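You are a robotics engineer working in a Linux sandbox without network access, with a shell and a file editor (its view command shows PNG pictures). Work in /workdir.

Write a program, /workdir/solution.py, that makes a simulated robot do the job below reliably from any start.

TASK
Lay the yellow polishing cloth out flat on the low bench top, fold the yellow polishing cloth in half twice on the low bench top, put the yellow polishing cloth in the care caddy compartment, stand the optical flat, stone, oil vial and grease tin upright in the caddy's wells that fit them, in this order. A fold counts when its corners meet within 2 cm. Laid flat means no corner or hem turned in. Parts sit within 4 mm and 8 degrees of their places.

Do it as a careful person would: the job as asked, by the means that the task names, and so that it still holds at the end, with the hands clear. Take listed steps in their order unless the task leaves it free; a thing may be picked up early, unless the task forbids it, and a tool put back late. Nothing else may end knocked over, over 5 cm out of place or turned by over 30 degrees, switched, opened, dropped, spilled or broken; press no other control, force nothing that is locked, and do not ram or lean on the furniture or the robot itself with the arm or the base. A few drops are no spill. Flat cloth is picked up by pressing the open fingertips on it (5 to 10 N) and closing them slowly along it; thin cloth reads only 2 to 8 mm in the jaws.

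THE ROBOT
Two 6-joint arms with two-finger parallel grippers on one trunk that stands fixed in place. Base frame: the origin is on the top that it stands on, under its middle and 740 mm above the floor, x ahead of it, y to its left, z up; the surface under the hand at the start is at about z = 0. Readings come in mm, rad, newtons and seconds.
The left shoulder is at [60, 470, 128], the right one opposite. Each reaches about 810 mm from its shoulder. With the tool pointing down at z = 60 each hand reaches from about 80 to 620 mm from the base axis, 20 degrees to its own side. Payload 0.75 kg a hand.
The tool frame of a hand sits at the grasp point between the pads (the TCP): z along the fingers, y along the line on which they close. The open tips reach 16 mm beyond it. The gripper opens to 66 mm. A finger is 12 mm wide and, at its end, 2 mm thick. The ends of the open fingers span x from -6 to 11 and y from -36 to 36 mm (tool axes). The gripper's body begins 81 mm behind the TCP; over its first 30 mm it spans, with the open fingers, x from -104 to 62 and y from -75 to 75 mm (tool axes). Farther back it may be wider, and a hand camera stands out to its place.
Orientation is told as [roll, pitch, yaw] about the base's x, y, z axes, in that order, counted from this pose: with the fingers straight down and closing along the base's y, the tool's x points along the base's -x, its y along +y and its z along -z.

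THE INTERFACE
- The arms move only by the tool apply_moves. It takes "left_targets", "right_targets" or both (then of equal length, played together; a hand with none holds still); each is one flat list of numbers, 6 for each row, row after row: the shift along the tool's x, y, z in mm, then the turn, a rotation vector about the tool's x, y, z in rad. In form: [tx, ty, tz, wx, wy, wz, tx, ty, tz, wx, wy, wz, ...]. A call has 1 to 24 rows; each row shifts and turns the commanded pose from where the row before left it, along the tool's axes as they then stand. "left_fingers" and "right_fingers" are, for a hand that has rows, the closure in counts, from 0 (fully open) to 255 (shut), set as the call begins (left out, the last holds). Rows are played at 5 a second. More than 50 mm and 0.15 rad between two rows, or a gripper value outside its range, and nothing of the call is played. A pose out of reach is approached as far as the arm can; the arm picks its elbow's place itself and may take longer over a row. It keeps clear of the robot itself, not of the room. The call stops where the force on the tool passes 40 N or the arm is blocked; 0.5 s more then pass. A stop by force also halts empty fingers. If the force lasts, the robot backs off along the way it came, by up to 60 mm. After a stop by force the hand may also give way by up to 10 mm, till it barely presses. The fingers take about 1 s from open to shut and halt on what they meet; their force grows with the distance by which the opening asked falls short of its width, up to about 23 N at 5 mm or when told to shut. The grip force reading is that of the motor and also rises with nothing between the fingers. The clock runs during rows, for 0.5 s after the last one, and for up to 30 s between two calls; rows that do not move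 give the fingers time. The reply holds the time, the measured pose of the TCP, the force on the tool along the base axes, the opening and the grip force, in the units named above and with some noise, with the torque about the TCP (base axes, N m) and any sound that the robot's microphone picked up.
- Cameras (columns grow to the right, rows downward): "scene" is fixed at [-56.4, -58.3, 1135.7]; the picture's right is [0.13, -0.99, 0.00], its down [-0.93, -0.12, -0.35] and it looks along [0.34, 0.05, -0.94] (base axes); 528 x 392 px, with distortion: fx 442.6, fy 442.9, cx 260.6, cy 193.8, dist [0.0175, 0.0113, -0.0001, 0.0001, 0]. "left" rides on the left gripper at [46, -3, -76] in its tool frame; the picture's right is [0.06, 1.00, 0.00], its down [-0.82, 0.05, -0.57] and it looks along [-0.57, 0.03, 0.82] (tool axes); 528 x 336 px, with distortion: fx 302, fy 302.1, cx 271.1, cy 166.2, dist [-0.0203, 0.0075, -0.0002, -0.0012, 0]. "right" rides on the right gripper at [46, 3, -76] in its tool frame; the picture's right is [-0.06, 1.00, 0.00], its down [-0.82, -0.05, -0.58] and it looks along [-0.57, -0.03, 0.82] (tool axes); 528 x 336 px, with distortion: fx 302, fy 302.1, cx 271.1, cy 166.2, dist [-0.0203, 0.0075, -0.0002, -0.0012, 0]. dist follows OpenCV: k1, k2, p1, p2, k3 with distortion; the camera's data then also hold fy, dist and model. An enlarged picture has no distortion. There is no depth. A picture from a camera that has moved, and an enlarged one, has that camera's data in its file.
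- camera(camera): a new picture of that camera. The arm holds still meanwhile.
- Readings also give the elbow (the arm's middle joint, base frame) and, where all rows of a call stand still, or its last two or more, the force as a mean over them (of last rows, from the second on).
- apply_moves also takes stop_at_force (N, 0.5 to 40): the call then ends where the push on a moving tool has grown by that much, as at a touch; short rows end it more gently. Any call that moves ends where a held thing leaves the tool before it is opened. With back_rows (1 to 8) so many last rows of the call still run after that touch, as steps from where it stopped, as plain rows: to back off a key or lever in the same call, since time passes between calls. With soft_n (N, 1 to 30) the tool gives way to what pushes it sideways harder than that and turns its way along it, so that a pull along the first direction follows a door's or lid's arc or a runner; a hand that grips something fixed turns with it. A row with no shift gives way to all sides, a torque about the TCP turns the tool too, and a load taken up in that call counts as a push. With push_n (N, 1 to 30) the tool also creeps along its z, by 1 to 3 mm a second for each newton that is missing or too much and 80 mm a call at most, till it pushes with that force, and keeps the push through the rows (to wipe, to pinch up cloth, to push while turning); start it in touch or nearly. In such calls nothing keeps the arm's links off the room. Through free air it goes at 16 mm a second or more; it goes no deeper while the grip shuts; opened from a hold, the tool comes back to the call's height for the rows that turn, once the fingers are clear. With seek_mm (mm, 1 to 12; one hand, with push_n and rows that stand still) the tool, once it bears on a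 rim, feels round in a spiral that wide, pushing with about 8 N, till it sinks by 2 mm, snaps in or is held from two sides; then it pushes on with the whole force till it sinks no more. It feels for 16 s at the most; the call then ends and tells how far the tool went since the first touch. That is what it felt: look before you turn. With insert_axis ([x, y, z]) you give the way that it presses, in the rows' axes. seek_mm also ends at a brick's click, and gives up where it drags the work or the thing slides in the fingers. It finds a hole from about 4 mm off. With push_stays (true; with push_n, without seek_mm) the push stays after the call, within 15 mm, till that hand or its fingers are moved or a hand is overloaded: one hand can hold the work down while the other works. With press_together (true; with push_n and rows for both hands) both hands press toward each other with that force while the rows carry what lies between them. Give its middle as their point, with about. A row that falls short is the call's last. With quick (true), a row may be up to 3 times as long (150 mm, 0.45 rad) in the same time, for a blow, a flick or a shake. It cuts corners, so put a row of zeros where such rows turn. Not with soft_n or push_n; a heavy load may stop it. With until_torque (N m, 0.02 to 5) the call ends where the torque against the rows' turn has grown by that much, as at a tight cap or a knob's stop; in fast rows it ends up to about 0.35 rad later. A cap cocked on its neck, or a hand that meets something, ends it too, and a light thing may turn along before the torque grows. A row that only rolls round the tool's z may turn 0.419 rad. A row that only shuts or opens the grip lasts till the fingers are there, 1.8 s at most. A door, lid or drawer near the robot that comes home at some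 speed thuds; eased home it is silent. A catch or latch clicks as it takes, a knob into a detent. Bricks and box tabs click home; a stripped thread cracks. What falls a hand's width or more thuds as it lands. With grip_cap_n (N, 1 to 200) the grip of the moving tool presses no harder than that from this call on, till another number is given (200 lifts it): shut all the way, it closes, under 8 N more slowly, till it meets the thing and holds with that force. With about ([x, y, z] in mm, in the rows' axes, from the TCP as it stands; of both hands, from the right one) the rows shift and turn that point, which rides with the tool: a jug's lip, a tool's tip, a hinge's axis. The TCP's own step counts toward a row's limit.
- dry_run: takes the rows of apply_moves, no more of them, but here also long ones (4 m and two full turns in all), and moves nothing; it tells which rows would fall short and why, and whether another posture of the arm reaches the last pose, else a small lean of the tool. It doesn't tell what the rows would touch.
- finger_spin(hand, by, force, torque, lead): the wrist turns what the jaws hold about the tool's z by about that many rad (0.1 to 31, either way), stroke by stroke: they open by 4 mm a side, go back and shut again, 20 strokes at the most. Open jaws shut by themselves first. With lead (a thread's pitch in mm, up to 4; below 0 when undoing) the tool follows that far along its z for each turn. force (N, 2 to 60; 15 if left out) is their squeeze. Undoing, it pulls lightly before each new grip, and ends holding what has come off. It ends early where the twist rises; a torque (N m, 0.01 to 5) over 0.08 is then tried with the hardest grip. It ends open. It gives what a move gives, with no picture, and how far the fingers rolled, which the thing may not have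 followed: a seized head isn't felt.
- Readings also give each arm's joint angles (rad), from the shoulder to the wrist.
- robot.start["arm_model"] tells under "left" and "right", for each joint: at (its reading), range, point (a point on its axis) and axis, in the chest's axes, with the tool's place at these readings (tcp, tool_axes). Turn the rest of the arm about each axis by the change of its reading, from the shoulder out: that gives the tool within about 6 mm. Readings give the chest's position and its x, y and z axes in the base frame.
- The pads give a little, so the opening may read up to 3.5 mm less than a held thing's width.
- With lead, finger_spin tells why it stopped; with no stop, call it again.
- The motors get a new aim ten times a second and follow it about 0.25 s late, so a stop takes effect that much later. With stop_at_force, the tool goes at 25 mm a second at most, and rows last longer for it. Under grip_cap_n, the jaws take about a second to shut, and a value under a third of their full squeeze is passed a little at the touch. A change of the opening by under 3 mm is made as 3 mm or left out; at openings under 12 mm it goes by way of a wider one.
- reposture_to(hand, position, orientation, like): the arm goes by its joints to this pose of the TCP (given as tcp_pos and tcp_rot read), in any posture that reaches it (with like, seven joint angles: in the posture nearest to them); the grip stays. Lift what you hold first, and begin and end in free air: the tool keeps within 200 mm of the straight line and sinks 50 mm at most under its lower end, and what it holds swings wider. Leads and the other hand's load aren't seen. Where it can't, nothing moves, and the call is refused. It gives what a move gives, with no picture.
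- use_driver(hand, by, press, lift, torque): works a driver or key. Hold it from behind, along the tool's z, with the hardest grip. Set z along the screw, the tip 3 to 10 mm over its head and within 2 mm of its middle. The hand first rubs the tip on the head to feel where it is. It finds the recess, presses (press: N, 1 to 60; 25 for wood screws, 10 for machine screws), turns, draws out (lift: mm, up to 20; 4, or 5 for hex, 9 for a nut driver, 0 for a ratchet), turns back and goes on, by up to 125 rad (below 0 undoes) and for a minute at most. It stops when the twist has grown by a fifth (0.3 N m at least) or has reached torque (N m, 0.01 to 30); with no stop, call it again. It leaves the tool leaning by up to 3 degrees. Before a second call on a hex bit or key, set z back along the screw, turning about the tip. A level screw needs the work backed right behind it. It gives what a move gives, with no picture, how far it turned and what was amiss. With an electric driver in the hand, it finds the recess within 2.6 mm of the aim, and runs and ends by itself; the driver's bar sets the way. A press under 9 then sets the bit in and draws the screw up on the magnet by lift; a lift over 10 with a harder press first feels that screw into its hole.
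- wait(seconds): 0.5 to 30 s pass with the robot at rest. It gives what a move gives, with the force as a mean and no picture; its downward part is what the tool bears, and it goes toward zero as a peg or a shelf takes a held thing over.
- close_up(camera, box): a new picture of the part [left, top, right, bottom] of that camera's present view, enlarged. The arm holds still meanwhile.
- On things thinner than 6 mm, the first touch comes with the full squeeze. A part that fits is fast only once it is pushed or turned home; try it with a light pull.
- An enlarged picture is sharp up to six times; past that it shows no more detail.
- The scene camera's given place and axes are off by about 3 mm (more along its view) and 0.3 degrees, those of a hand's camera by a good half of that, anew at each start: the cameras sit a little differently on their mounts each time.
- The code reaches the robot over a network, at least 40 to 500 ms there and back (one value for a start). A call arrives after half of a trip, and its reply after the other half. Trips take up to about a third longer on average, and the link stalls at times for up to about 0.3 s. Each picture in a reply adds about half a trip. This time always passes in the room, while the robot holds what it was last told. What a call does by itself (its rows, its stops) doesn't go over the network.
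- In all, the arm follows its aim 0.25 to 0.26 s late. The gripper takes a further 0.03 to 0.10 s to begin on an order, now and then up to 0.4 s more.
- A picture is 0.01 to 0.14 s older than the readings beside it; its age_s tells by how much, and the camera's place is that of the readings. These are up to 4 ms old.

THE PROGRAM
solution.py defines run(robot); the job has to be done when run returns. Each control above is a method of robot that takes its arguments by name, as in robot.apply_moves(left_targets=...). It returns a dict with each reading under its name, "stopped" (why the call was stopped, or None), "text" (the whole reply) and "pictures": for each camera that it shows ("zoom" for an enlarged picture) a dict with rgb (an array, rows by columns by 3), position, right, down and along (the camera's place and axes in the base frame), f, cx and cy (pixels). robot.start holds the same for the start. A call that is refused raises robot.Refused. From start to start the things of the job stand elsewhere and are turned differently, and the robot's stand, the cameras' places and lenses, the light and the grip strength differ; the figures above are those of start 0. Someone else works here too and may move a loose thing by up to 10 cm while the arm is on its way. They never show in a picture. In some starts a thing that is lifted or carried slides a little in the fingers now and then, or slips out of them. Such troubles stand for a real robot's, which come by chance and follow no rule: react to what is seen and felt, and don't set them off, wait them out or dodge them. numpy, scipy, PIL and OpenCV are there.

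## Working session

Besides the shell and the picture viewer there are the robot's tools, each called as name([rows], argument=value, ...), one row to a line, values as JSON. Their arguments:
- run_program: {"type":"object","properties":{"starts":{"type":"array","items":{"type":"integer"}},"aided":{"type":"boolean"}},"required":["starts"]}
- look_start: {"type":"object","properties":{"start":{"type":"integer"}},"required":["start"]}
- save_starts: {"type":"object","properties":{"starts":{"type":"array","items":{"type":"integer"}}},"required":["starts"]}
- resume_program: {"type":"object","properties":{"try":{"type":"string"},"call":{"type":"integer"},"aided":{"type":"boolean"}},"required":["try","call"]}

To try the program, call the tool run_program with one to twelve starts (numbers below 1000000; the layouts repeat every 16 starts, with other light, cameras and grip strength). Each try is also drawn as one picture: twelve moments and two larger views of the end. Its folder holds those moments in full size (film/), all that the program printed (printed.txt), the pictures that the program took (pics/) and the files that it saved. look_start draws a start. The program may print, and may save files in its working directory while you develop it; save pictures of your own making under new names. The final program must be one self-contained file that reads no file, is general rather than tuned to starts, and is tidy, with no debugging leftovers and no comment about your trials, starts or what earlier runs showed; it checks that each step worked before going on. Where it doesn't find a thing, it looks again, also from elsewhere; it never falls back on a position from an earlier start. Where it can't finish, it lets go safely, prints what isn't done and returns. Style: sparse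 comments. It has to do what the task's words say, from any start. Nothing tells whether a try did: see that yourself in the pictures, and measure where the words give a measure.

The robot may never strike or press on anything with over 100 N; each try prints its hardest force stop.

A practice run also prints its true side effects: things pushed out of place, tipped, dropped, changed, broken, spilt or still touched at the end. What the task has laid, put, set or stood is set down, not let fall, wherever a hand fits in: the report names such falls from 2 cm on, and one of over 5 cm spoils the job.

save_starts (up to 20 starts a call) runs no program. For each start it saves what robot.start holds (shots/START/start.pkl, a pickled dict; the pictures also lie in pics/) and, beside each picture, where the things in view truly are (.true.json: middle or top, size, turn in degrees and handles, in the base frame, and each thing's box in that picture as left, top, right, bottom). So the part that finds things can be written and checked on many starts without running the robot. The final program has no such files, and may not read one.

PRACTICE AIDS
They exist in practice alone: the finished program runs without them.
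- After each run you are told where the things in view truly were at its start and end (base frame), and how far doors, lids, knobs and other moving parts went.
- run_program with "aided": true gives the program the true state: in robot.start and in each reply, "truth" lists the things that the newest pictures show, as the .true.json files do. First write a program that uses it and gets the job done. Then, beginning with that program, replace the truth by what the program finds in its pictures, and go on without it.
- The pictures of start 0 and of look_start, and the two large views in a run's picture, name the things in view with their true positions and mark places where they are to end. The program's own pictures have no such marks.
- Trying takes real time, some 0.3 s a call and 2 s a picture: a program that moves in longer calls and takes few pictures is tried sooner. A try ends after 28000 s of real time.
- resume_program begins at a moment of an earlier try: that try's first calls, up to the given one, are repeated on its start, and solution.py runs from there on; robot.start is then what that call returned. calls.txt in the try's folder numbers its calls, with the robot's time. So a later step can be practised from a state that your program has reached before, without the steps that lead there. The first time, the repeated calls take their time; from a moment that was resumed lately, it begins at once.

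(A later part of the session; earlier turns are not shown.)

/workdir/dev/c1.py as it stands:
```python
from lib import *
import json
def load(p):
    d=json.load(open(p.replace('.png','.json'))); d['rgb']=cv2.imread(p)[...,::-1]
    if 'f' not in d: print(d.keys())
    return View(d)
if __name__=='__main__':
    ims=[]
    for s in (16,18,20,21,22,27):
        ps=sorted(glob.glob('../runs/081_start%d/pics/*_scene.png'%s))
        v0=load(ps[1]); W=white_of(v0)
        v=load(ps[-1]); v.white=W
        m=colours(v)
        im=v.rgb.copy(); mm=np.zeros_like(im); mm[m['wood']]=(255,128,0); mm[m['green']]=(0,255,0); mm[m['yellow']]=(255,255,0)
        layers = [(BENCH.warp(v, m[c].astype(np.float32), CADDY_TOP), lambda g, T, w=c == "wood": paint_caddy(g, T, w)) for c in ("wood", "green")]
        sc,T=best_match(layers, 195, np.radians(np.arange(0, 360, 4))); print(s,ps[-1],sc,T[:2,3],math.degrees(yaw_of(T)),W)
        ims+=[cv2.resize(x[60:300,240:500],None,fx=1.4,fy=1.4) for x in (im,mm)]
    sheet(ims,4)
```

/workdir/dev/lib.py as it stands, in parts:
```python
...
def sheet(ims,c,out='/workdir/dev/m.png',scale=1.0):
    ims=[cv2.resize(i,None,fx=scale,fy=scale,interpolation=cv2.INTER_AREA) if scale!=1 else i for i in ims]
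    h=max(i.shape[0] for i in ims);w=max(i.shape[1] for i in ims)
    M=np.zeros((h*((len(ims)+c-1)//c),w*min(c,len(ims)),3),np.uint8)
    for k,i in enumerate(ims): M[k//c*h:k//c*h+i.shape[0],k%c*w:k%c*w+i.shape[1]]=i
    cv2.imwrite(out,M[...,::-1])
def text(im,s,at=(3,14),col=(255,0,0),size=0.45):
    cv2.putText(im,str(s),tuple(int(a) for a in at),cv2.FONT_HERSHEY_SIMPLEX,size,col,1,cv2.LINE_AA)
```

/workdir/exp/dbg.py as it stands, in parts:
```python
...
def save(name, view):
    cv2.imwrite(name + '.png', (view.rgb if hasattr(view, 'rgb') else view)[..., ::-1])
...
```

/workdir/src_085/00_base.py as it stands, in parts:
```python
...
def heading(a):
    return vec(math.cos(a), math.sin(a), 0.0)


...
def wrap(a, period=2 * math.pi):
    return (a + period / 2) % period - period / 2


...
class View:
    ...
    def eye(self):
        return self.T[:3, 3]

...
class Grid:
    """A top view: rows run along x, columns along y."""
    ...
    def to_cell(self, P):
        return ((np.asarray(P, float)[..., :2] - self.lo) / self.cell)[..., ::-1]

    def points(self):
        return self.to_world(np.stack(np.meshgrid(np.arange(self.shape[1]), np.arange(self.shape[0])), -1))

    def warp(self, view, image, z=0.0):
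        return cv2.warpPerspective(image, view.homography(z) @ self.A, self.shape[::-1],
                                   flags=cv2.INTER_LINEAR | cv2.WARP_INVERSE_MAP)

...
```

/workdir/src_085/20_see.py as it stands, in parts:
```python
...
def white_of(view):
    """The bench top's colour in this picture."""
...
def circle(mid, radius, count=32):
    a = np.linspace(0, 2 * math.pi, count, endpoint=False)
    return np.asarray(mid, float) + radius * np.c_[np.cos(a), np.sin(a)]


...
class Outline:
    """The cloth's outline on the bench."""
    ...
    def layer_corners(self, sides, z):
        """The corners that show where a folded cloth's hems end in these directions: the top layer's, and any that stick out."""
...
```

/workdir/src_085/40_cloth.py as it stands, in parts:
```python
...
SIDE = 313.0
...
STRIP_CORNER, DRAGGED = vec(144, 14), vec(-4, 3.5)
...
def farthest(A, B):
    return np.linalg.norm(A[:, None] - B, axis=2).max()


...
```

```bash
cd /workdir; cat dev/mont.py; cat dev/lib.py | head -40; for s in 58 59 60 61; do cat runs/085_start$s/printed.txt; done
```

```text
import sys
from PIL import Image, ImageDraw
def mont(files,out,cols=3,scale=1.0):
    ims=[Image.open(f).convert('RGB') for f in files]
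    ims=[i.resize((int(i.width*scale),int(i.height*scale)),Image.LANCZOS) for i in ims]
    w=max(i.width for i in ims);h=max(i.height for i in ims)
    rows=(len(ims)+cols-1)//cols
    M=Image.new('RGB',(w*min(cols,len(ims)),h*rows))
    for k,i in enumerate(ims):
        ImageDraw.Draw(i).text((3,3),files[k].split('/')[-1][:-4],fill=(255,0,0))
        M.paste(i,((k%cols)*w,(k//cols)*h))
    M.save(out)
if __name__=='__main__':
    mont(sys.argv[3:],'/workdir/dev/m.png',int(sys.argv[1]),float(sys.argv[2]))
import glob,pickle,sys,os
src=''.join(open(p).read() for p in sorted(glob.glob('/workdir/src/*.py')))
def log(*a): pass
exec(compile(src,'src','exec'))
np.set_printoptions(precision=2, suppress=True, linewidth=200)
def mkview(d):
    v=View.__new__(View); v.__dict__.update(d); return v
def sheet(ims,c,out='/workdir/dev/m.png',scale=1.0):
    ims=[cv2.resize(i,None,fx=scale,fy=scale,interpolation=cv2.INTER_AREA) if scale!=1 else i for i in ims]
    h=max(i.shape[0] for i in ims);w=max(i.shape[1] for i in ims)
    M=np.zeros((h*((len(ims)+c-1)//c),w*min(c,len(ims)),3),np.uint8)
    for k,i in enumerate(ims): M[k//c*h:k//c*h+i.shape[0],k%c*w:k%c*w+i.shape[1]]=i
    cv2.imwrite(out,M[...,::-1])
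def text(im,s,at=(3,14),col=(255,0,0),size=0.45):
    cv2.putText(im,str(s),tuple(int(a) for a in at),cv2.FONT_HERSHEY_SIMPLEX,size,col,1,cv2.LINE_AA)
The cloth's corners lie about 19 mm apart on the bench.
The cloth's corners lie about 21 mm apart on the bench.
The cloth's corners lie about 36 mm apart on the bench.
Stopped: the time allowed is used up
Not done: cloth laid flat, folded and put in the compartment; flat in its well; stone in its well; vial in its well; tin in its well
The cloth's corners lie about 30 mm apart on the bench.
The cloth's corners lie about 19 mm apart on the bench.
The cloth's corners lie about 53 mm apart on the bench.
Stopped: the time allowed is used up
Not done: cloth laid flat, folded and put in the compartment; flat in its well; stone in its well; vial in its well; tin in its well
The cloth's corners lie about 25 mm apart on the bench.
The cloth's corners lie about 19 mm apart on the bench.
The cloth's corners lie about 19 mm apart on the bench.
Stopped: the time allowed is used up
Not done: cloth laid flat, folded and put in the compartment; flat in its well; stone in its well; vial in its well; tin in its well
The cloth's corners lie about 68 mm apart on the bench.
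The cloth's corners lie about 28 mm apart on the bench.
The cloth's corners lie about 21 mm apart on the bench.
The cloth's corners lie about 20 mm apart on the bench.
Stopped: the time allowed is used up
Not done: cloth laid flat, folded and put in the compartment; flat in its well; stone in its well; vial in its well; tin in its well
```

```bash
cd /workdir/dev; cat > z1.py <<'E'
import sys,glob,re
from PIL import Image, ImageDraw
s=sys.argv[1]
R='../runs/085_start%s/'%s
t={int(l.split()[0]):float(l.split()[1]) for l in open(R+'calls.txt')}
fs=sorted(glob.glob(R+'pics/*.png'),key=lambda p:int(p.split('/')[-1].split('_')[0]))
sel=[]
for a,b in zip(fs,fs[1:]):
    n=int(b.split('/')[-1].split('_')[0])
    if a.endswith('scene.png') and b.endswith('zoom.png') and t.get(n,0)>120: sel.append((n,b))
w,h=176,131; c=10
M=Image.new('RGB',(w*c,h*((len(sel)+c-1)//c)))
for k,(n,p) in enumerate(sel):
    i=Image.open(p).convert('RGB').resize((w,h),Image.LANCZOS); ImageDraw.Draw(i).text((2,2),'%d t%d'%(n,t[n]),fill=(255,0,0)); M.paste(i,(k%c*w,k//c*h))
M.save('z%s.png'%s)
E
for s in 58 59 60 61; do python3 z1.py $s; done
```

```text
(no output)
```

View /workdir/dev/z58.png

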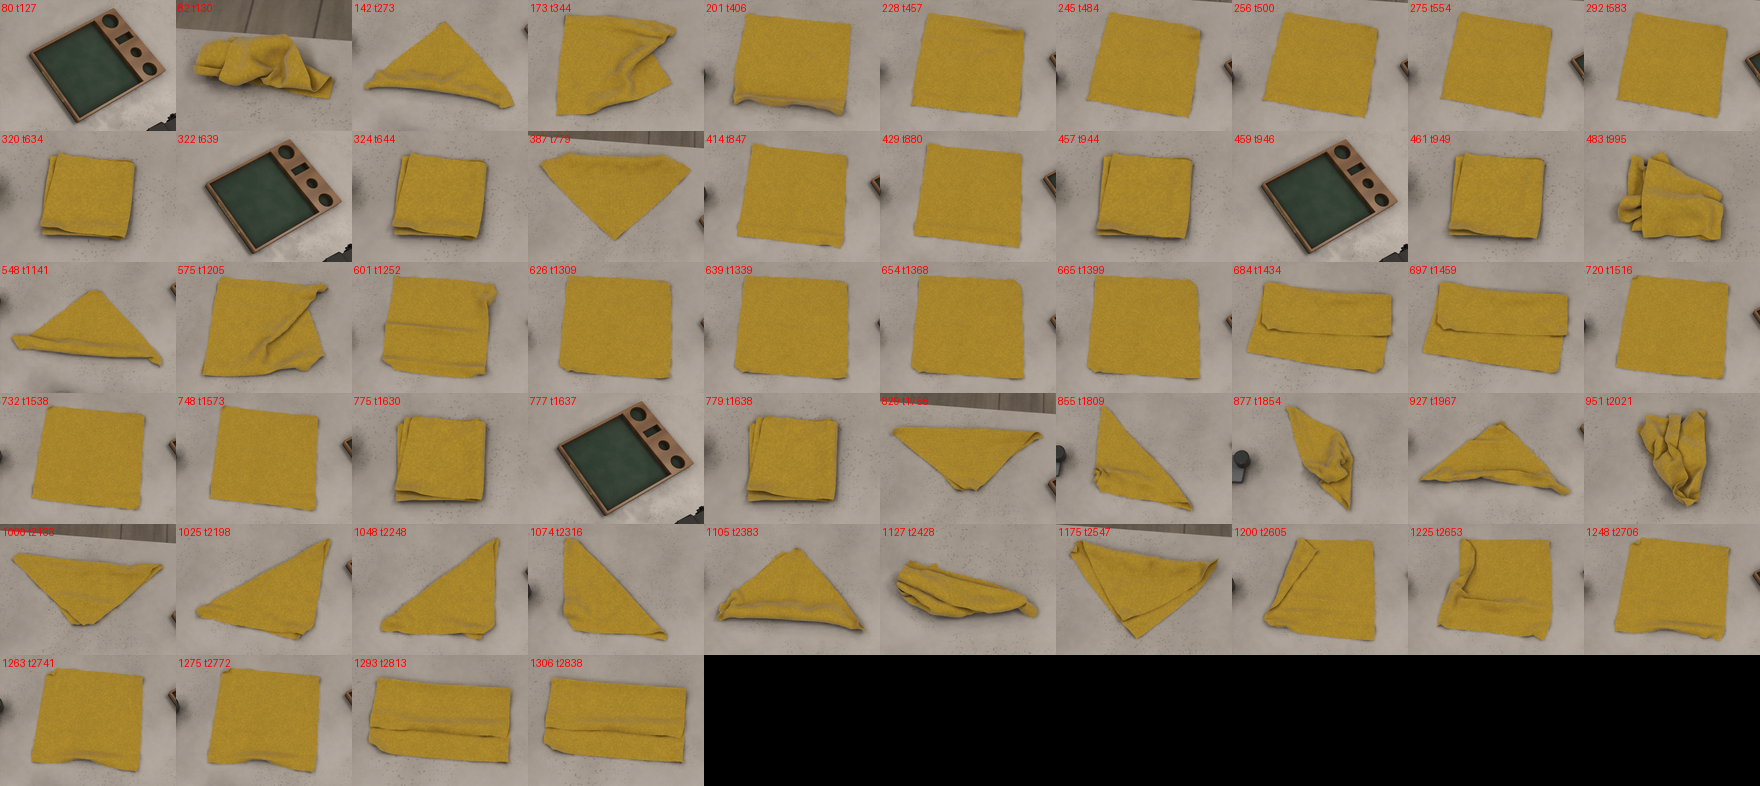

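View /workdir/dev/z59.png

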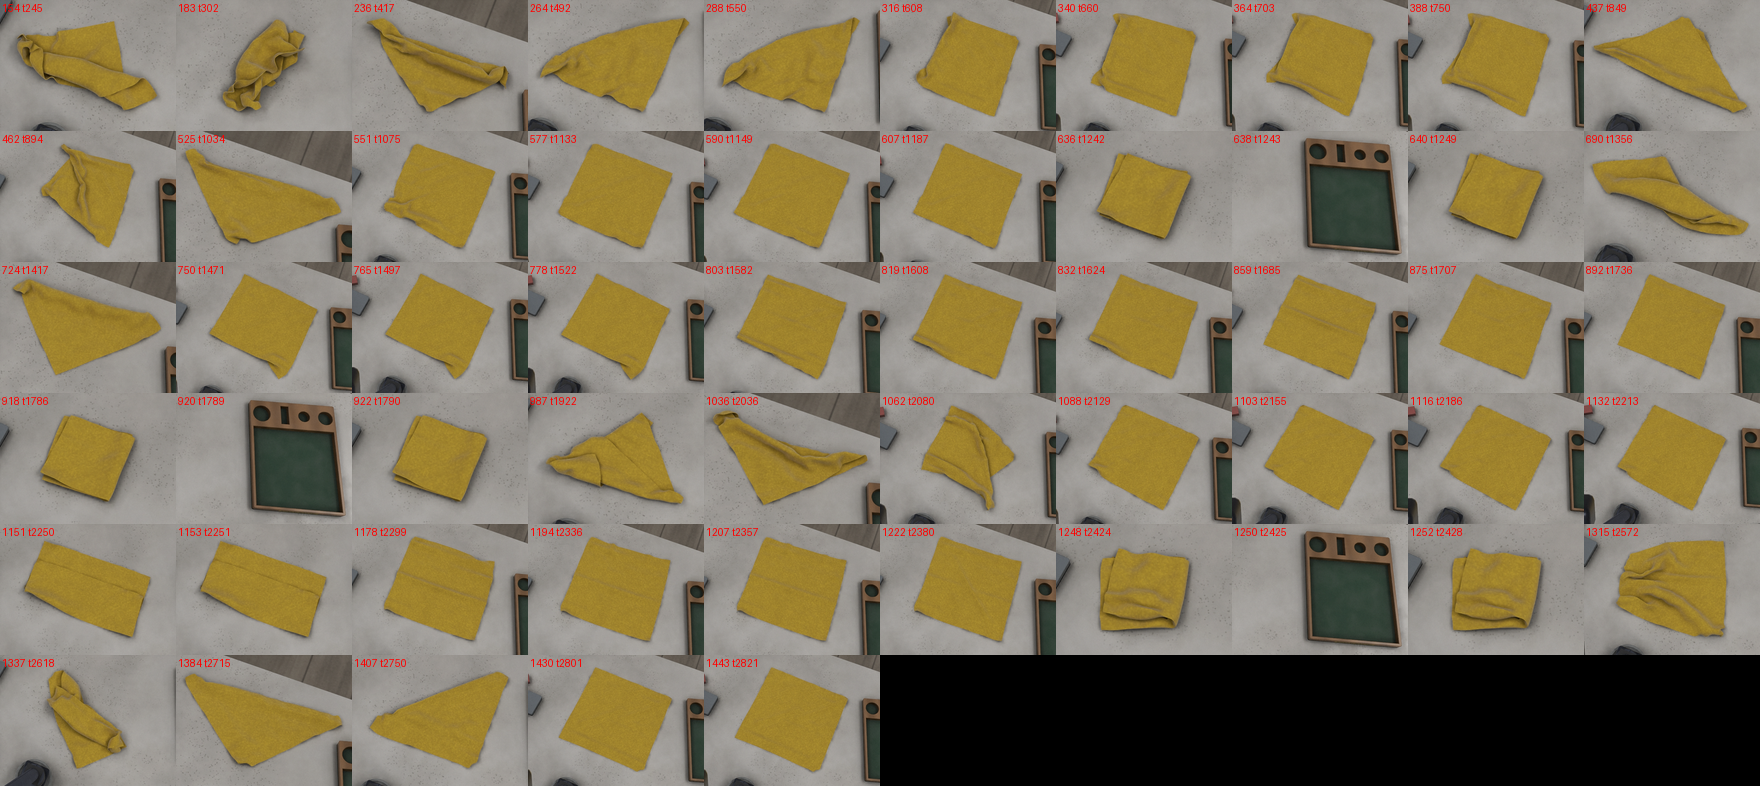

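View /workdir/dev/z60.png

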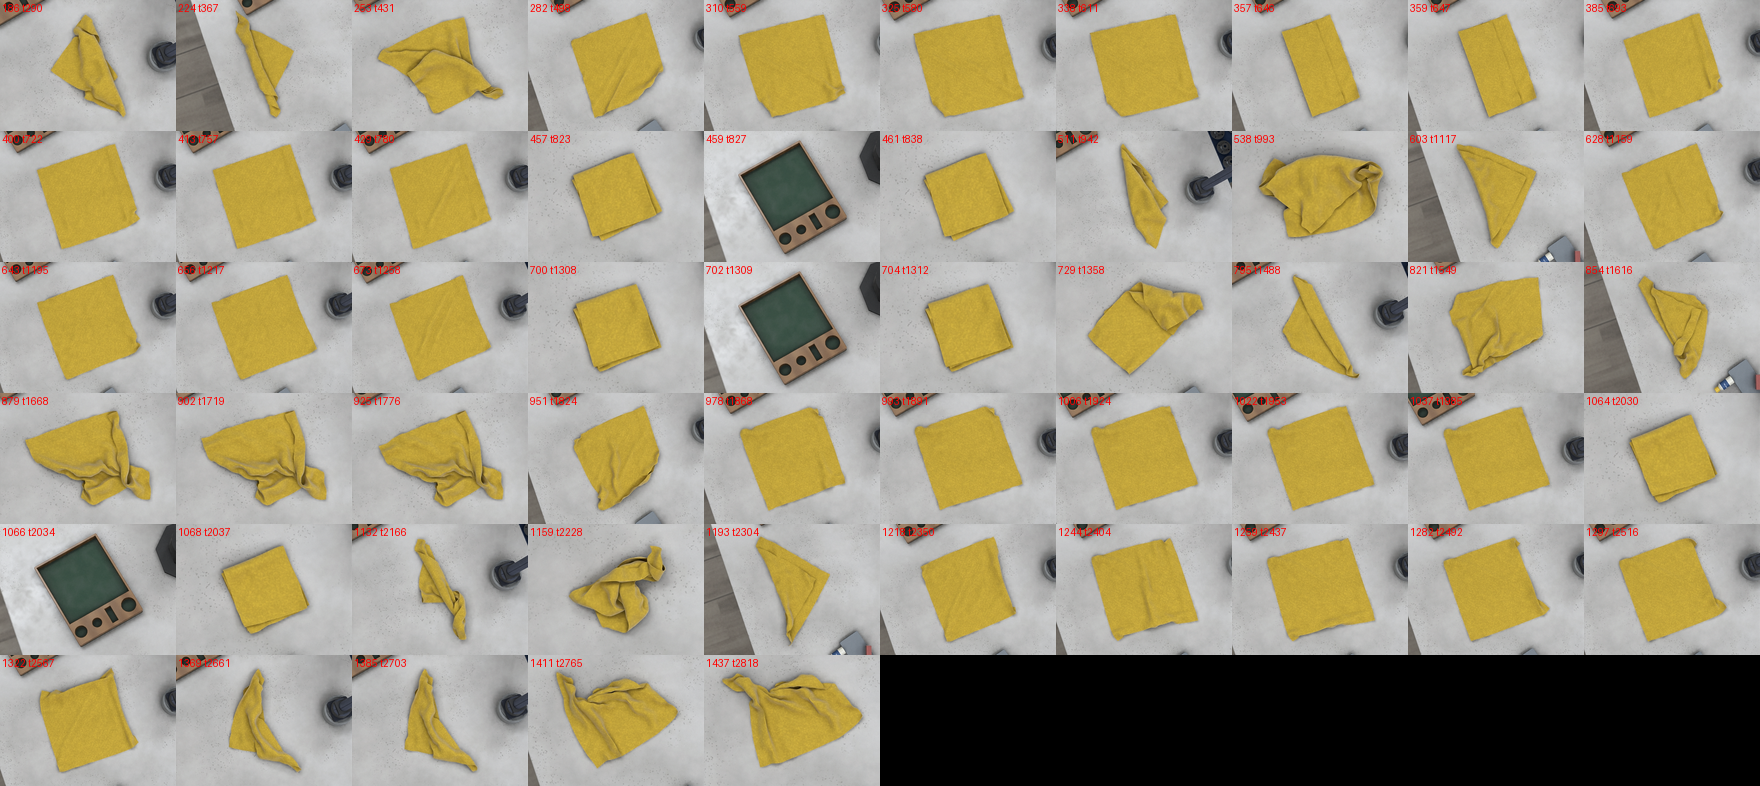

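View /workdir/dev/z61.png

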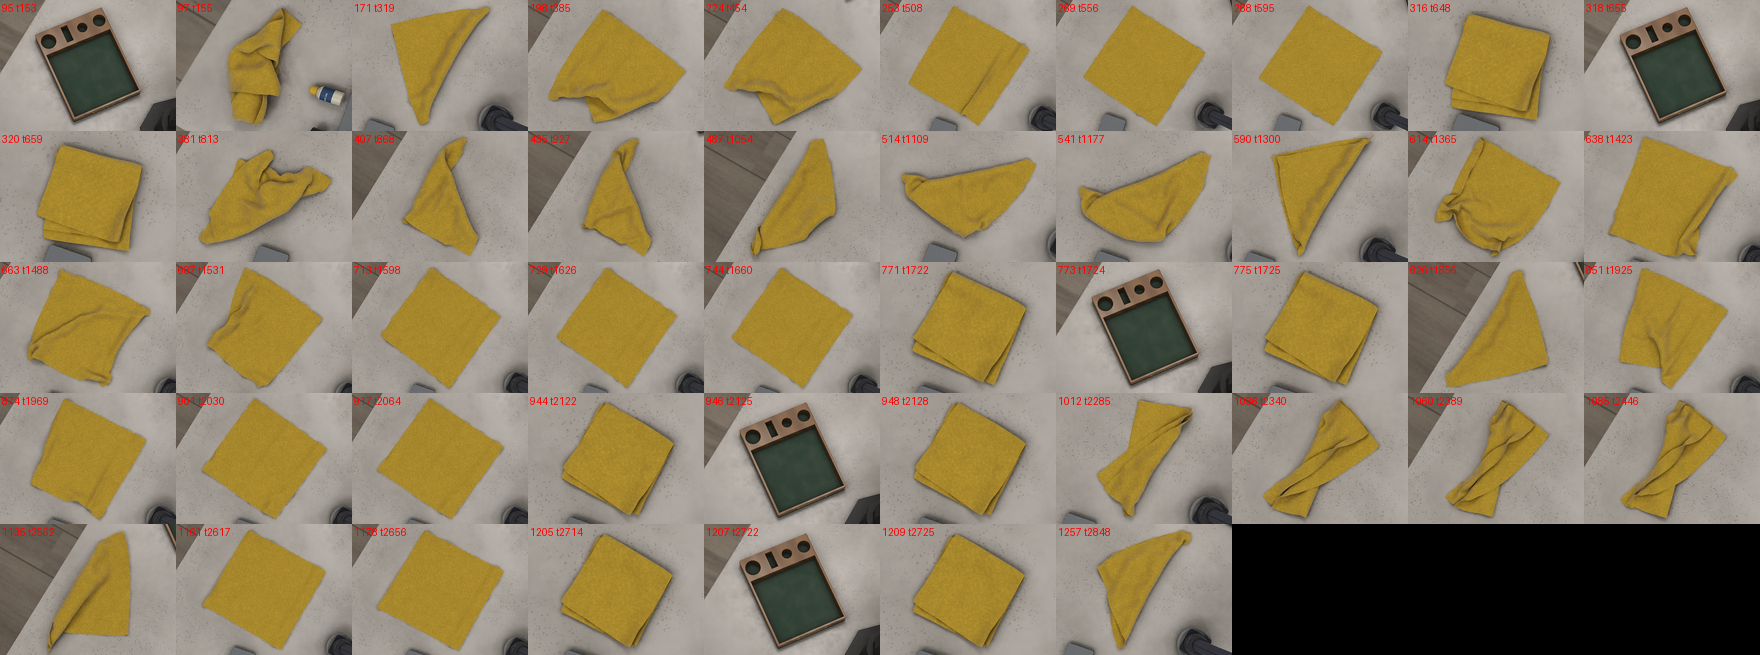

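```bash
cd /workdir/dev; cat > z2.py <<'E'
from c1 import *
ims=[]
def num(p): return int(p.split('/')[-1].split('_')[0])
for s in (56,57,58,59,60,61,62,63,64,65,66):
    R='../runs/085_start%d/'%s
    fs=sorted(glob.glob(R+'pics/*.png'),key=num)
    sc=[p for p in fs if p.endswith('scene.png')]
    W=white_of(load(sc[1]))
    for k,(a,b,c) in enumerate(zip(fs,fs[1:],fs[2:])):
        if a.endswith('zoom.png') and b.endswith('scene.png') and c.endswith('zoom.png') and 7<=num(b)-num(a)<=12 and num(a)>90:
            v=load(c); v.white=W; o=Outline(v,4.0)
            if not 0.2<o.area/SIDE**2<0.36: continue
            va=load(a); va.white=W; st=Outline(va,3.0)
            if st.area<5000 or st.area>50000: continue
            lower=st.layer_corners(np.eye(2),3.0)
            _, size, angle = cv2.minAreaRect(o.points.astype(np.float32))
            first=wrap(math.radians(angle),math.pi/2)
            tips=o.layer_corners([heading(first+x)[:2] for x in (0,math.pi/2)],5)
            under=lower+DRAGGED
            hidden=tips[:,1].max()-under[:,1].min()
            print(s,num(c),'far %.1f hid %.1f size %.1f'%(farthest(tips,tips),hidden,2*max(size)-SIDE-8),np.round(size),'lowspread %.1f'%farthest(lower,lower),'top-under',tips[0]-under.mean(0),'others',(tips[1:]-tips[0]).round().tolist())
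            m=tips.mean(0); g=Grid(m-(70,70),m+(30,30),0.4)
            im=g.warp(v,v.rgb,5).astype(np.uint8).copy()
            for p in tips: cv2.circle(im,tuple(int(x) for x in g.to_cell(p)),3,(255,0,0),1)
            for p in under: cv2.circle(im,tuple(int(x) for x in g.to_cell(p)),3,(0,0,255),1)
            text(im,'%d %d f%.0f h%.0f s%.0f'%(s,num(c),farthest(tips,tips),hidden,2*max(size)-SIDE-8))
            ims.append(im)
sheet(ims,7)
E
python3 z2.py; for s in 56 57 62 63 64 65 66; do echo $s; cat ../runs/085_start$s/printed.txt; done
```

```text
56 251 far 17.3 hid 8.9 size 11.4 [166. 163.] lowspread 2.3 top-under [ 0.76 -1.55] others [[-0.0, -3.0], [-1.0, -2.0], [-10.0, 8.0], [-13.0, 10.0]]
56 587 far 11.6 hid 13.6 size 4.8 [163. 163.] lowspread 3.2 top-under [-2.88  5.04] others [[-1.0, -2.0], [-8.0, 7.0]]
57 305 far 18.7 hid 11.2 size 15.8 [162. 168.] lowspread 3.6 top-under [4.15 1.54] others [[-1.0, -4.0], [-2.0, -2.0], [-15.0, 9.0]]
57 776 far 2.7 hid 11.1 size 8.1 [161. 165.] lowspread 3.7 top-under [4.62 9.69] others [[-1.0, -2.0], [-2.0, -1.0]]
58 320 far 19.1 hid 11.0 size 9.8 [165. 163.] lowspread 5.2 top-under [ 5.   -4.91] others [[1.0, -2.0], [-8.0, 14.0], [-9.0, 14.0]]
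58 457 far 21.4 hid 17.2 size 7.4 [160. 164.] lowspread 2.2 top-under [-11.63   1.43] others [[4.0, -3.0], [-3.0, 13.0], [-7.0, 15.0]]
58 775 far 35.0 hid 26.6 size 16.9 [169. 165.] lowspread 5.9 top-under [-5.36  0.94] others [[4.0, -5.0], [-1.0, 12.0], [-2.0, 13.0], [-16.0, 22.0], [-17.0, 23.0]]
59 636 far 21.1 hid 26.9 size 15.3 [165. 168.] lowspread 11.8 top-under [7.17 2.49] others [[-1.0, -3.0], [-9.0, 17.0]]
59 918 far 17.0 hid 12.1 size 9.0 [163. 165.] lowspread 2.7 top-under [ 3.86 -1.31] others [[-1.0, -3.0], [-8.0, 12.0], [-9.0, 12.0]]
59 1248 far 39.7 hid 54.4 size 29.5 [175. 174.] lowspread 6.0 top-under [-4.43 33.56] others [[-0.0, -3.0], [-1.0, -2.0], [-33.0, 18.0], [-34.0, 18.0]]
60 457 far 25.1 hid 16.3 size 19.8 [170. 165.] lowspread 2.0 top-under [0.97 2.5 ] others [[-2.0, -5.0], [-2.0, -4.0], [-19.0, 13.0]]
60 700 far 18.0 hid 9.7 size 9.0 [165. 161.] lowspread 7.2 top-under [ 4.98 -7.05] others [[-1.0, -2.0], [-9.0, 13.0], [-10.0, 14.0]]
60 1064 far 19.6 hid 16.4 size 3.4 [159. 162.] lowspread 10.3 top-under [ 0.92 -4.56] others [[-2.0, 8.0], [-9.0, 18.0]]
61 316 far 44.8 hid 68.3 size 28.5 [175. 174.] lowspread 3.8 top-under [-6.8 38.6] others [[-1.0, -2.0], [-2.0, -2.0], [-33.0, 27.0], [-35.0, 28.0]]
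61 771 far 24.6 hid 29.1 size 20.7 [171. 162.] lowspread 7.2 top-under [0.96 7.77] others [[-0.0, -2.0], [-11.0, 19.0], [-12.0, 19.0]]
61 944 far 20.7 hid 18.2 size 12.3 [167. 164.] lowspread 3.9 top-under [0.57 2.69] others [[-1.0, -4.0], [-9.0, 14.0], [-10.0, 14.0]]
61 1205 far 20.7 hid 14.1 size 11.6 [163. 166.] lowspread 1.9 top-under [ 1.67 -0.08] others [[-1.0, -5.0], [-10.0, 13.0], [-11.0, 13.0]]
62 385 far 33.9 hid 52.1 size 39.4 [160. 180.] lowspread 12.8 top-under [-12.02  24.89] others [[-1.0, -2.0], [-1.0, -2.0], [-24.0, 22.0]]
62 565 far 24.4 hid 23.4 size 19.3 [170. 161.] lowspread 3.1 top-under [0.35 4.55] others [[-1.0, -2.0], [-1.0, -1.0], [-14.0, 17.0], [-15.0, 18.0]]
62 937 far 32.8 hid 30.8 size 14.5 [168. 166.] lowspread 12.2 top-under [6.05 9.26] others [[-1.0, -9.0], [-19.0, 17.0], [-20.0, 18.0]]
62 1330 far 12.1 hid 16.8 size 6.3 [164. 163.] lowspread 4.6 top-under [-10.05   7.36] others [[-0.0, -1.0], [-8.0, 7.0], [-9.0, 7.0]]
63 501 far 15.2 hid 14.5 size 0.1 [161. 160.] lowspread 3.3 top-under [2.35 1.65] others [[-1.0, -3.0], [-6.0, 11.0], [-7.0, 11.0]]
64 298 far 13.9 hid 14.6 size 10.9 [161. 166.] lowspread 2.8 top-under [-2.23  4.25] others [[-1.0, -2.0], [-8.0, 9.0], [-9.0, 9.0]]
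65 246 far 10.8 hid 9.4 size 14.3 [161. 168.] lowspread 2.0 top-under [0.75 0.64] others [[-1.0, -1.0], [-7.0, 8.0]]
66 253 far 15.2 hid 10.1 size 12.0 [159. 166.] lowspread 3.5 top-under [ 0.74 -3.03] others [[-2.0, -2.0], [-8.0, 11.0], [-9.0, 11.0]]
56
The cloth's corners lie about 18 mm apart on the bench.
The cloth's corners lie about 13 mm apart on the bench.
The cloth's corners lie about 11 mm apart in the compartment.
Trouble: the flat cannot be gripped where it is
Trouble: the flat cannot be gripped where it is
Trouble: the flat cannot be gripped where it is
Stopped: the flat cannot be gripped where it is
Not done: flat in its well; stone in its well; vial in its well; tin in its well
57
The cloth's corners lie about 18 mm apart on the bench.
The cloth's corners lie about 12 mm apart on the bench.
The cloth's corners lie about 4 mm apart in the compartment.
Done.
62
The cloth's corners lie about 52 mm apart on the bench.
The cloth's corners lie about 24 mm apart on the bench.
The cloth's corners lie about 34 mm apart on the bench.
The cloth's corners lie about 15 mm apart on the bench.
The cloth's corners lie about 13 mm apart in the compartment.
Done.
63
The cloth's corners lie about 15 mm apart on the bench.
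The cloth's corners lie about 13 mm apart in the compartment.
Done.
64
The cloth's corners lie about 14 mm apart on the bench.
The cloth's corners lie about 15 mm apart in the compartment.
Done.
65
The cloth's corners lie about 14 mm apart on the bench.
The cloth's corners lie about 12 mm apart in the compartment.
Done.
66
The cloth's corners lie about 17 mm apart on the bench.
The cloth's corners lie about 13 mm apart in the compartment.
Done.
```

View /workdir/dev/m.png

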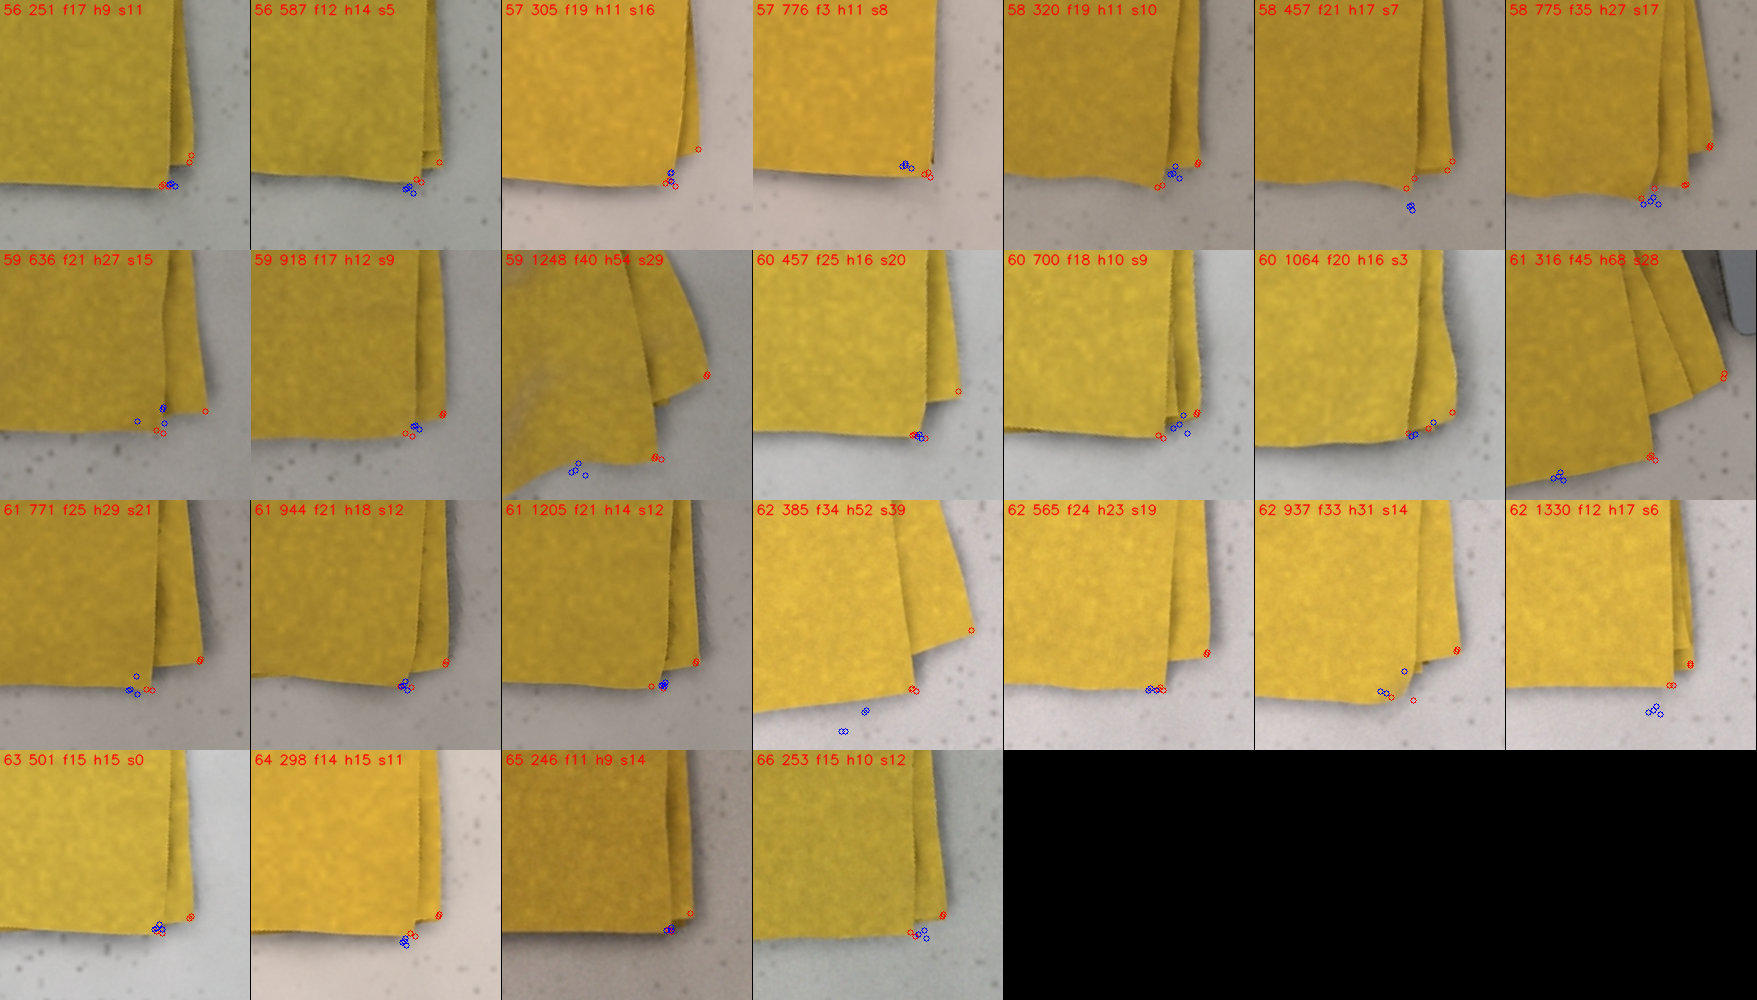

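```bash
cd /workdir; ls dev/*.py | tr '\n' ' '; grep -n "log(" src_084/40_cloth.py | cut -c1-220 | tail -20; grep -n "MEET\s*=" src_08*/40_cloth.py src_07*/40_cloth.py 2>/dev/null; grep -h -i -B1 -A1 "mismatch" runs/084_start4[4-7]/printed.txt | cut -c1-330 | head -40
```

```text
dev/air.py dev/c1.py dev/c2.py dev/c3.py dev/corn.py dev/cplan.py dev/cplan2.py dev/cplan3.py dev/cplan4.py dev/cplan5.py dev/dims.py dev/dry.py dev/ears.py dev/ed.py dev/fa.py dev/fake.py dev/fb.py dev/glass.py dev/halo.py dev/k1.py dev/k2.py dev/k3.py dev/k4.py dev/k5.py dev/k6.py dev/k7.py dev/lastz.py dev/lib.py dev/mont.py dev/parts_view.py dev/parts_view2.py dev/pfit.py dev/pplan.py dev/pplan2.py dev/q1.py dev/q2.py dev/r1.py dev/r2.py dev/raw.py dev/scale.py dev/seated.py dev/splan.py dev/spot.py dev/sub.py dev/t.py dev/t1.py dev/t2.py dev/t_cad.py dev/t_cad2.py dev/t_cal.py dev/t_cal2.py dev/t_cal3.py dev/t_free.py dev/t_fric.py dev/t_kin.py dev/t_stiff.py dev/t_tip.py dev/t_tip2.py dev/tipdata.py dev/tipfit.py dev/tipview.py dev/unused.py dev/v1.py dev/v2.py dev/v3.py dev/v4.py dev/v5.py dev/v6.py dev/v7.py dev/v8.py dev/v9.py dev/wfit.py dev/z1.py dev/z2.py 89:        log("  pinch", [(h, tip_of(rig.where(h)) - tip_of(T), rig.width(h)) for h, T in goals.items()])
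171:                log(" lift", hand, tip_of(T))
196:        log("  catch", [crossing(*r) for r in itertools.product(*rays)])
207:                log("  caught", rig.width(hand), tip_of(rig.where(hand)) - tip)
221:        log("  draw", self.way, gap, y, [round(ease(rig.arm[h], ways[h]), 2) for h in HANDS])
250:                log("  hand over")
317:        log("   gap", round(norm(gaps[reached])), round(gap))
374:        log("  tauten", round(by, 1), round(span() - start, 1))
411:            log(" pair", round(worth, 1), holds[0].place, holds[1].place, round(span), bool(plan))
413:                log("  plan", self.info, self.margin)
437:                log(" smooth")
441:                log(" comb", worst)
445:                log(" turn over", worst)
578:        log("  inside", TRAY_HALF - abs(P - TRAY_MID).max())
src_082/40_cloth.py:12:MEET = vec(-3, 12, 0)
src_084/40_cloth.py:12:MEET = vec(5, 6, 0)
src_085/40_cloth.py:12:MEET = vec(0.5, 8, 0)
```

```bash
cd /workdir; sed -n '/def roll/,/def stow/p' src_084/40_cloth.py | cut -c1-200; cat dev/fa.py | head -50; grep -h -A3 "strip" runs/084_start4[4-7]/printed.txt | cut -c1-300 | head -30
```

```text
    def roll(self, end):
        """Swings the strip's right end, which the hand still holds, about the strip's middle and onto this place."""
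        rig, start = self.rig, tip_of(self.rig.where("right"))
        mid, out, way = at(start + end, 24) / 2, at(start - end, 0) / 2, []
        for a, rise, slack in ROLL:
            a, rise = bearing(out) + math.radians(a), math.radians(rise)
            tip = mid + (norm(out) - slack) * (math.cos(rise) * heading(a) + math.sin(rise) * UP)
            way.append(stretch_to(rig.arm["right"], tip, leaning(a, 0)))
        if rig.follow({"right": way}, 15):
            return self.put_down(["right"])
        rig.follow({"right": way[-1:]}, 10)
        st(rig, "rolled")
        self.let_go(["right"], 26, away=(-45, 0, 0))
        return True

    def mismatch(self, toward, z=0.0, under=None):
        """How far apart the corners of the folded cloth are, which lie toward this bearing; endless if it is no neat square.

        A top layer that overshoots hides the corners under it; under tells where those should be."""
        outline = self.look(z + 4)
        _, size, angle = cv2.minAreaRect(outline.points.astype(np.float32))
        first = toward - math.pi / 4
        first += wrap(math.radians(angle) - first, math.pi / 2)
        tips = outline.layer_corners([heading(first + a)[:2] for a in (0, math.pi / 2)], z + 5)
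        dbg_fold(self, tips, size, z, under)
        if min(size) < 140 or outline.area < 0.22 * SIDE ** 2:
            return math.inf
        hidden = 0.0 if under is None else tips[:, 1].max() - under[:, 1].min()
        return max(farthest(tips, tips), hidden, 2 * max(size) - SIDE - 8)

    def fold(self, within):
        """Lays the cloth flat and folds it twice; returns whether its corners meet."""
        rig, corners = self.rig, self.flatten()
        st(rig, "flat")
        if not self.halve(corners, -1, FOLD_X, 0.0):
            return False
        end = tip_of(rig.where("left"))
        self.let_go(["left"], away=(-12, 0, 0))
        rig.park("left")
        st(rig, "left")
        strip = Outline(rig.zoom(level(rectangle(end[:2] + (100, -30), 100))), 3.0)
        lower = strip.layer_corners(np.eye(2), 3.0) if strip.area > 5000 else np.zeros((1, 2))
        dbg_strip(self, strip, lower, end)
        if farthest(lower, lower) > within or farthest(lower, end[None, :2] + STRIP_CORNER) > 22:
            return self.let_go(["right"], away=(-12, 0, 0))
        return self.roll(end + MEET) and self.mismatch(math.pi / 4, under=lower + DRAGGED) < within

    def stow(self):
from lib import *
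np.set_printoptions(precision=0,suppress=True,linewidth=220)
def folds(pat):
    for f in sorted(glob.glob('../runs/%s_start*/rec*.pkl'%pat),key=lambda s:(int(s.split('start')[1].split('/')[0]),s)):
        rec,R=pickle.load(open(f,'rb')); S={r[0]:r for r in R}
        flat=S['flat'][1]; o=np.argsort([bearing(c[:2]-flat[:,:2].mean(0)) for c in flat])   # near right, far right, far left, near left
        o=o[[3,2,1,0]]  # L1 L2 L3 L4
        rec['name']=f.split('start')[1].replace('/rec','.').replace('.pkl',''); rec['dir']=f.rsplit('/',1)[0]; rec['n']=int(f[-5])
        rec['C']={k:v[1][o] for k,v in S.items()}; rec['tips']={k:v[3] for k,v in S.items()}; rec['out']={k:v[2] for k,v in S.items()}
        yield rec
def sp(C): return max(norm(a[:2]-b[:2]) for a in C for b in C)
f=lambda a:'('+','.join('%4d'%round(x) for x in a)+')'
if __name__=='__main__':
  for r in folds(sys.argv[1]):
    C=r['C']; F=C['flat']; H=C['hung']; S=C['left']; A=r['tips']['left'][1]; B=r['tips']['laid'][0]
    u=unit((F[0]+F[1]-F[2]-F[3])[:2]); e=((F[1]+F[2]-F[0]-F[3])[:2]/2)@u
    print('%-5s'%r['name'],'z',f(F[:,2]),'gap',f(r['gaps'][[3,2,1,0]]),'e %3d'%e,'spare',f(r['spare']),'hungz',f(H[:,2]),'len',f([S[0,0]-B[0],S[1,0]-B[0],S[2,0]-A[0],S[3,0]-A[0]]),'dy',f([S[0,1]-B[1],S[1,1]-B[1],S[2,1]-A[1],S[3,1]-A[1]]),'z',f(S[:,2]))
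```

```bash
cd /workdir; grep -n -A22 "^def dbg_fold" src_084/*.py | cut -c1-220; grep -n -A14 "^def st(" src_084/*.py | cut -c1-200;  grep -h -i "fold\|FOLD" runs/08[234]_start*/printed.txt | cut -c1-260 | head -70
```

```text
(no output)
```

```bash
cd /workdir; ls src_084 runs/084_start44 | head -40; grep -n -A24 "^def dbg_fold" runs/084_start44/solution.py | cut -c1-220; grep -n -A14 "^def st(" runs/084_start44/solution.py | cut -c1-200; grep -v "^ " runs/084_start44/printed.txt | cut -c1-250 | head -40; cat dev/q2.py | head -40
```

```text
runs/084_start44:
bench.pkl
c00.pkl
c00.png
c01.pkl
c01.png
c02.pkl
c02.png
c03.pkl
c03.png
c04.pkl
c04.png
cal.pkl
calls.txt
f1.pkl
film
film.png
g1.pkl
log.txt
low01.png
low02.png
low03.png
low04.png
low05.png
low06.png
p01.pkl
p01.png
p02.pkl
p02.png
p03.pkl
p03.png
p04.pkl
p04.png
p05.pkl
p05.png
p06.pkl
p06.png
p07.pkl
p07.png
p08.pkl
2528:def dbg_fold(cloth, tips, size, z, under=None):
2529-    nm = ('g%d' if z else 'f%d') % _fn[0]; dump(nm, (cloth.outline.view.__dict__, cloth.rig.white, truth(cloth.rig)))
2530-    s = ''
2531-    if truth(cloth.rig) and REC:
2532-        C = corners(cloth.rig)[REC]; f = lambda a: '(' + ','.join('%d' % round(x) for x in a) + ')'
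2533-        R = turn([0, 0, math.pi / 4 - bearing(C.mean(0)[:2] - cloth.outline.mid)]) if z else np.eye(3)
2534-        s = '%.1f rel L4: ' % spread_of(C) + ' '.join(f(R @ (c - C[3])) for c in C[:3])
2535-    log(' STOWED' if z else ' FOLDED', _fn[0], 'est %.1f' % farthest(tips, tips), 'true', s, np.round(size), 'hidden', None if under is None else round(tips[:, 1].max() - under[:, 1].min(), 1), tips.round().astype(i
2536-def dbg_curl(cloth, view):
2537-    dump('h%d' % _fn[0], (view.__dict__, cloth.top_corner, cloth.outline.view.eye, truth(cloth.rig)))
2538-    try: log(' CURL %.1f' % cloth.curl(view), view.fixed, corners(cloth.rig)[:, 2] if truth(cloth.rig) else '')
2539-    except Exception as e: log(' CURL failed', e)
2540-def dbg_trouble():
2541-    import traceback
2542-    log('FAILED', traceback.format_exc())
2543-def dbg_done(rig, name):
2544-    log('DONE', name, rig.calls, rig.state['time_s'])
2545-
2546-
2547-class TimeUp(Exception): pass
2548-_state = dbg_state
2549-def dbg_state(cloth, *a):
2550-    if not _cn[0]:
2551-        dump_cal(cloth.rig); b = cloth.bench; dump('bench', (b.home, b.caddy, b.board, b.parts, cloth.y))
2552-    _state(cloth, *a)
2447:def st(rig,name):
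2448-    rig.picture('scene'); log('  ',name,corners(rig).astype(int).tolist(),[rig.width(h) for h in HANDS],[tip_of(rig.where(h)).round().astype(int).tolist() for h in HANDS])
2449-
2450-def dump_cal(rig):
2451-    dump('cal', ((rig.speckles.map.astype(np.float16), rig.speckles.known), {h: (rig.arm[h].fit, rig.arm[h].doubt) for h in HANDS}, rig.scene.__dict__, rig.mount_error, rig.scene_scale))
2452-def restore(rig, run):
2453-    c = pickle.load(open('/workdir/runs/%s/cal.pkl' % run, 'rb')); (m, k), fits, scene = c[:3]
2454-    rig.speckles = Speckles([], Grid((0, -560), (680, 600))); rig.speckles.map, rig.speckles.known = m.astype(np.float32), k
2455-    for h in HANDS: rig.arm[h].fit, rig.arm[h].doubt = fits[h]
2456-    rig.scene.__dict__.update(scene); rig.white = rig.scene.white = white_of(rig.scene)
2457-    if len(c) > 4: rig.scene_scale = c[4]
2458-    if len(c) > 3: rig.mount_error = c[3]
2459-    else:
2460-        for h,x in (('left',vec(1.0,2.0,0.4)),('right',vec(-0.3,-0.6,-0.6))):
2461-            rig.mount_error[h]=x; rig.arm[h].fit[12:15]+=x/1.5
--
2515:def st(rig, name):
2516-    if not truth(rig): return
2517-    rig.picture('scene'); C = corners(rig)
2518-    if name == 'flat':
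2519-        REC[:] = np.argsort([bearing(c[:2] - C[:, :2].mean(0)) for c in C])[[3, 2, 1, 0]]
2520-    if not REC: return
2521-    C = C[REC]; f = lambda a: '(' + ','.join('%d' % round(x) for x in a) + ')'
2522-    if name == 'flat': log(' FOLD flat e %.1f' % ((norm(C[1] - C[3]) - norm(C[0] - C[2])) / 2 ** .5), 'z', C[:, 2], 'call', rig.calls)
2523-    elif name in ('hung', 'ramp', 'laid', 'left'): log('  ', name, 'L2-L1', f(C[1] - C[0]), 'L3-L4', f(C[2] - C[3]), 'L1', f(C[0]), 'L4', f(C[3]), *[f(tip_of(rig.where(h))) for h in HANDS])
2524-_fn = [0]
2525-def dbg_strip(cloth, strip, lower, end):
2526-    _fn[0] += 1; dump('s%d' % _fn[0], (strip.view.__dict__, cloth.rig.white, truth(cloth.rig)))
2527-    log(' STRIP', _fn[0], 'est %.1f' % farthest(lower, lower), 'corner', lower[0] - end[:2])
2528-def dbg_fold(cloth, tips, size, z, under=None):
2529-    nm = ('g%d' if z else 'f%d') % _fn[0]; dump(nm, (cloth.outline.view.__dict__, cloth.rig.white, truth(cloth.rig)))
Done.
import glob,re,numpy as np
for run in ('081','082','084'):
    for d in sorted(glob.glob(f'/workdir/runs/{run}_start*')):
        L=open(d+'/log.txt').read().split('\n')
        for i,l in enumerate(L):
            if l.startswith(' FOLDED'):
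                out=[];n=0;t0=None
                for m in L[i+1:]:
                    if m.startswith((' STOWED','DONE')): out=None;break
                    if re.match(r'c\d\d area',m):
                        n+=1; out.append('%.2f'%(float(m.split()[2])/97969))
                        if n==2: out.append('dt %d'%(float(m.split()[4])-t0)); break
                        t0=float(m.split()[4])
                    elif m.startswith(' lift'): out.append(m.strip())
                    elif m.startswith(' pair') and 'True' in m: out.append(m.strip())
                    elif m.startswith('  pinch'): out.append('w'+','.join(re.findall(r', ([\d.]+)\)',m)))
                    elif m.startswith('  caught'): out.append('c'+m.split()[1])
                    elif m.startswith('  hand over'): out.append('H')
                    elif m.startswith('  draw'): out.append('gap%d'%float(m.split()[2]))
                if out: print(run,d[-2:],*out)
```

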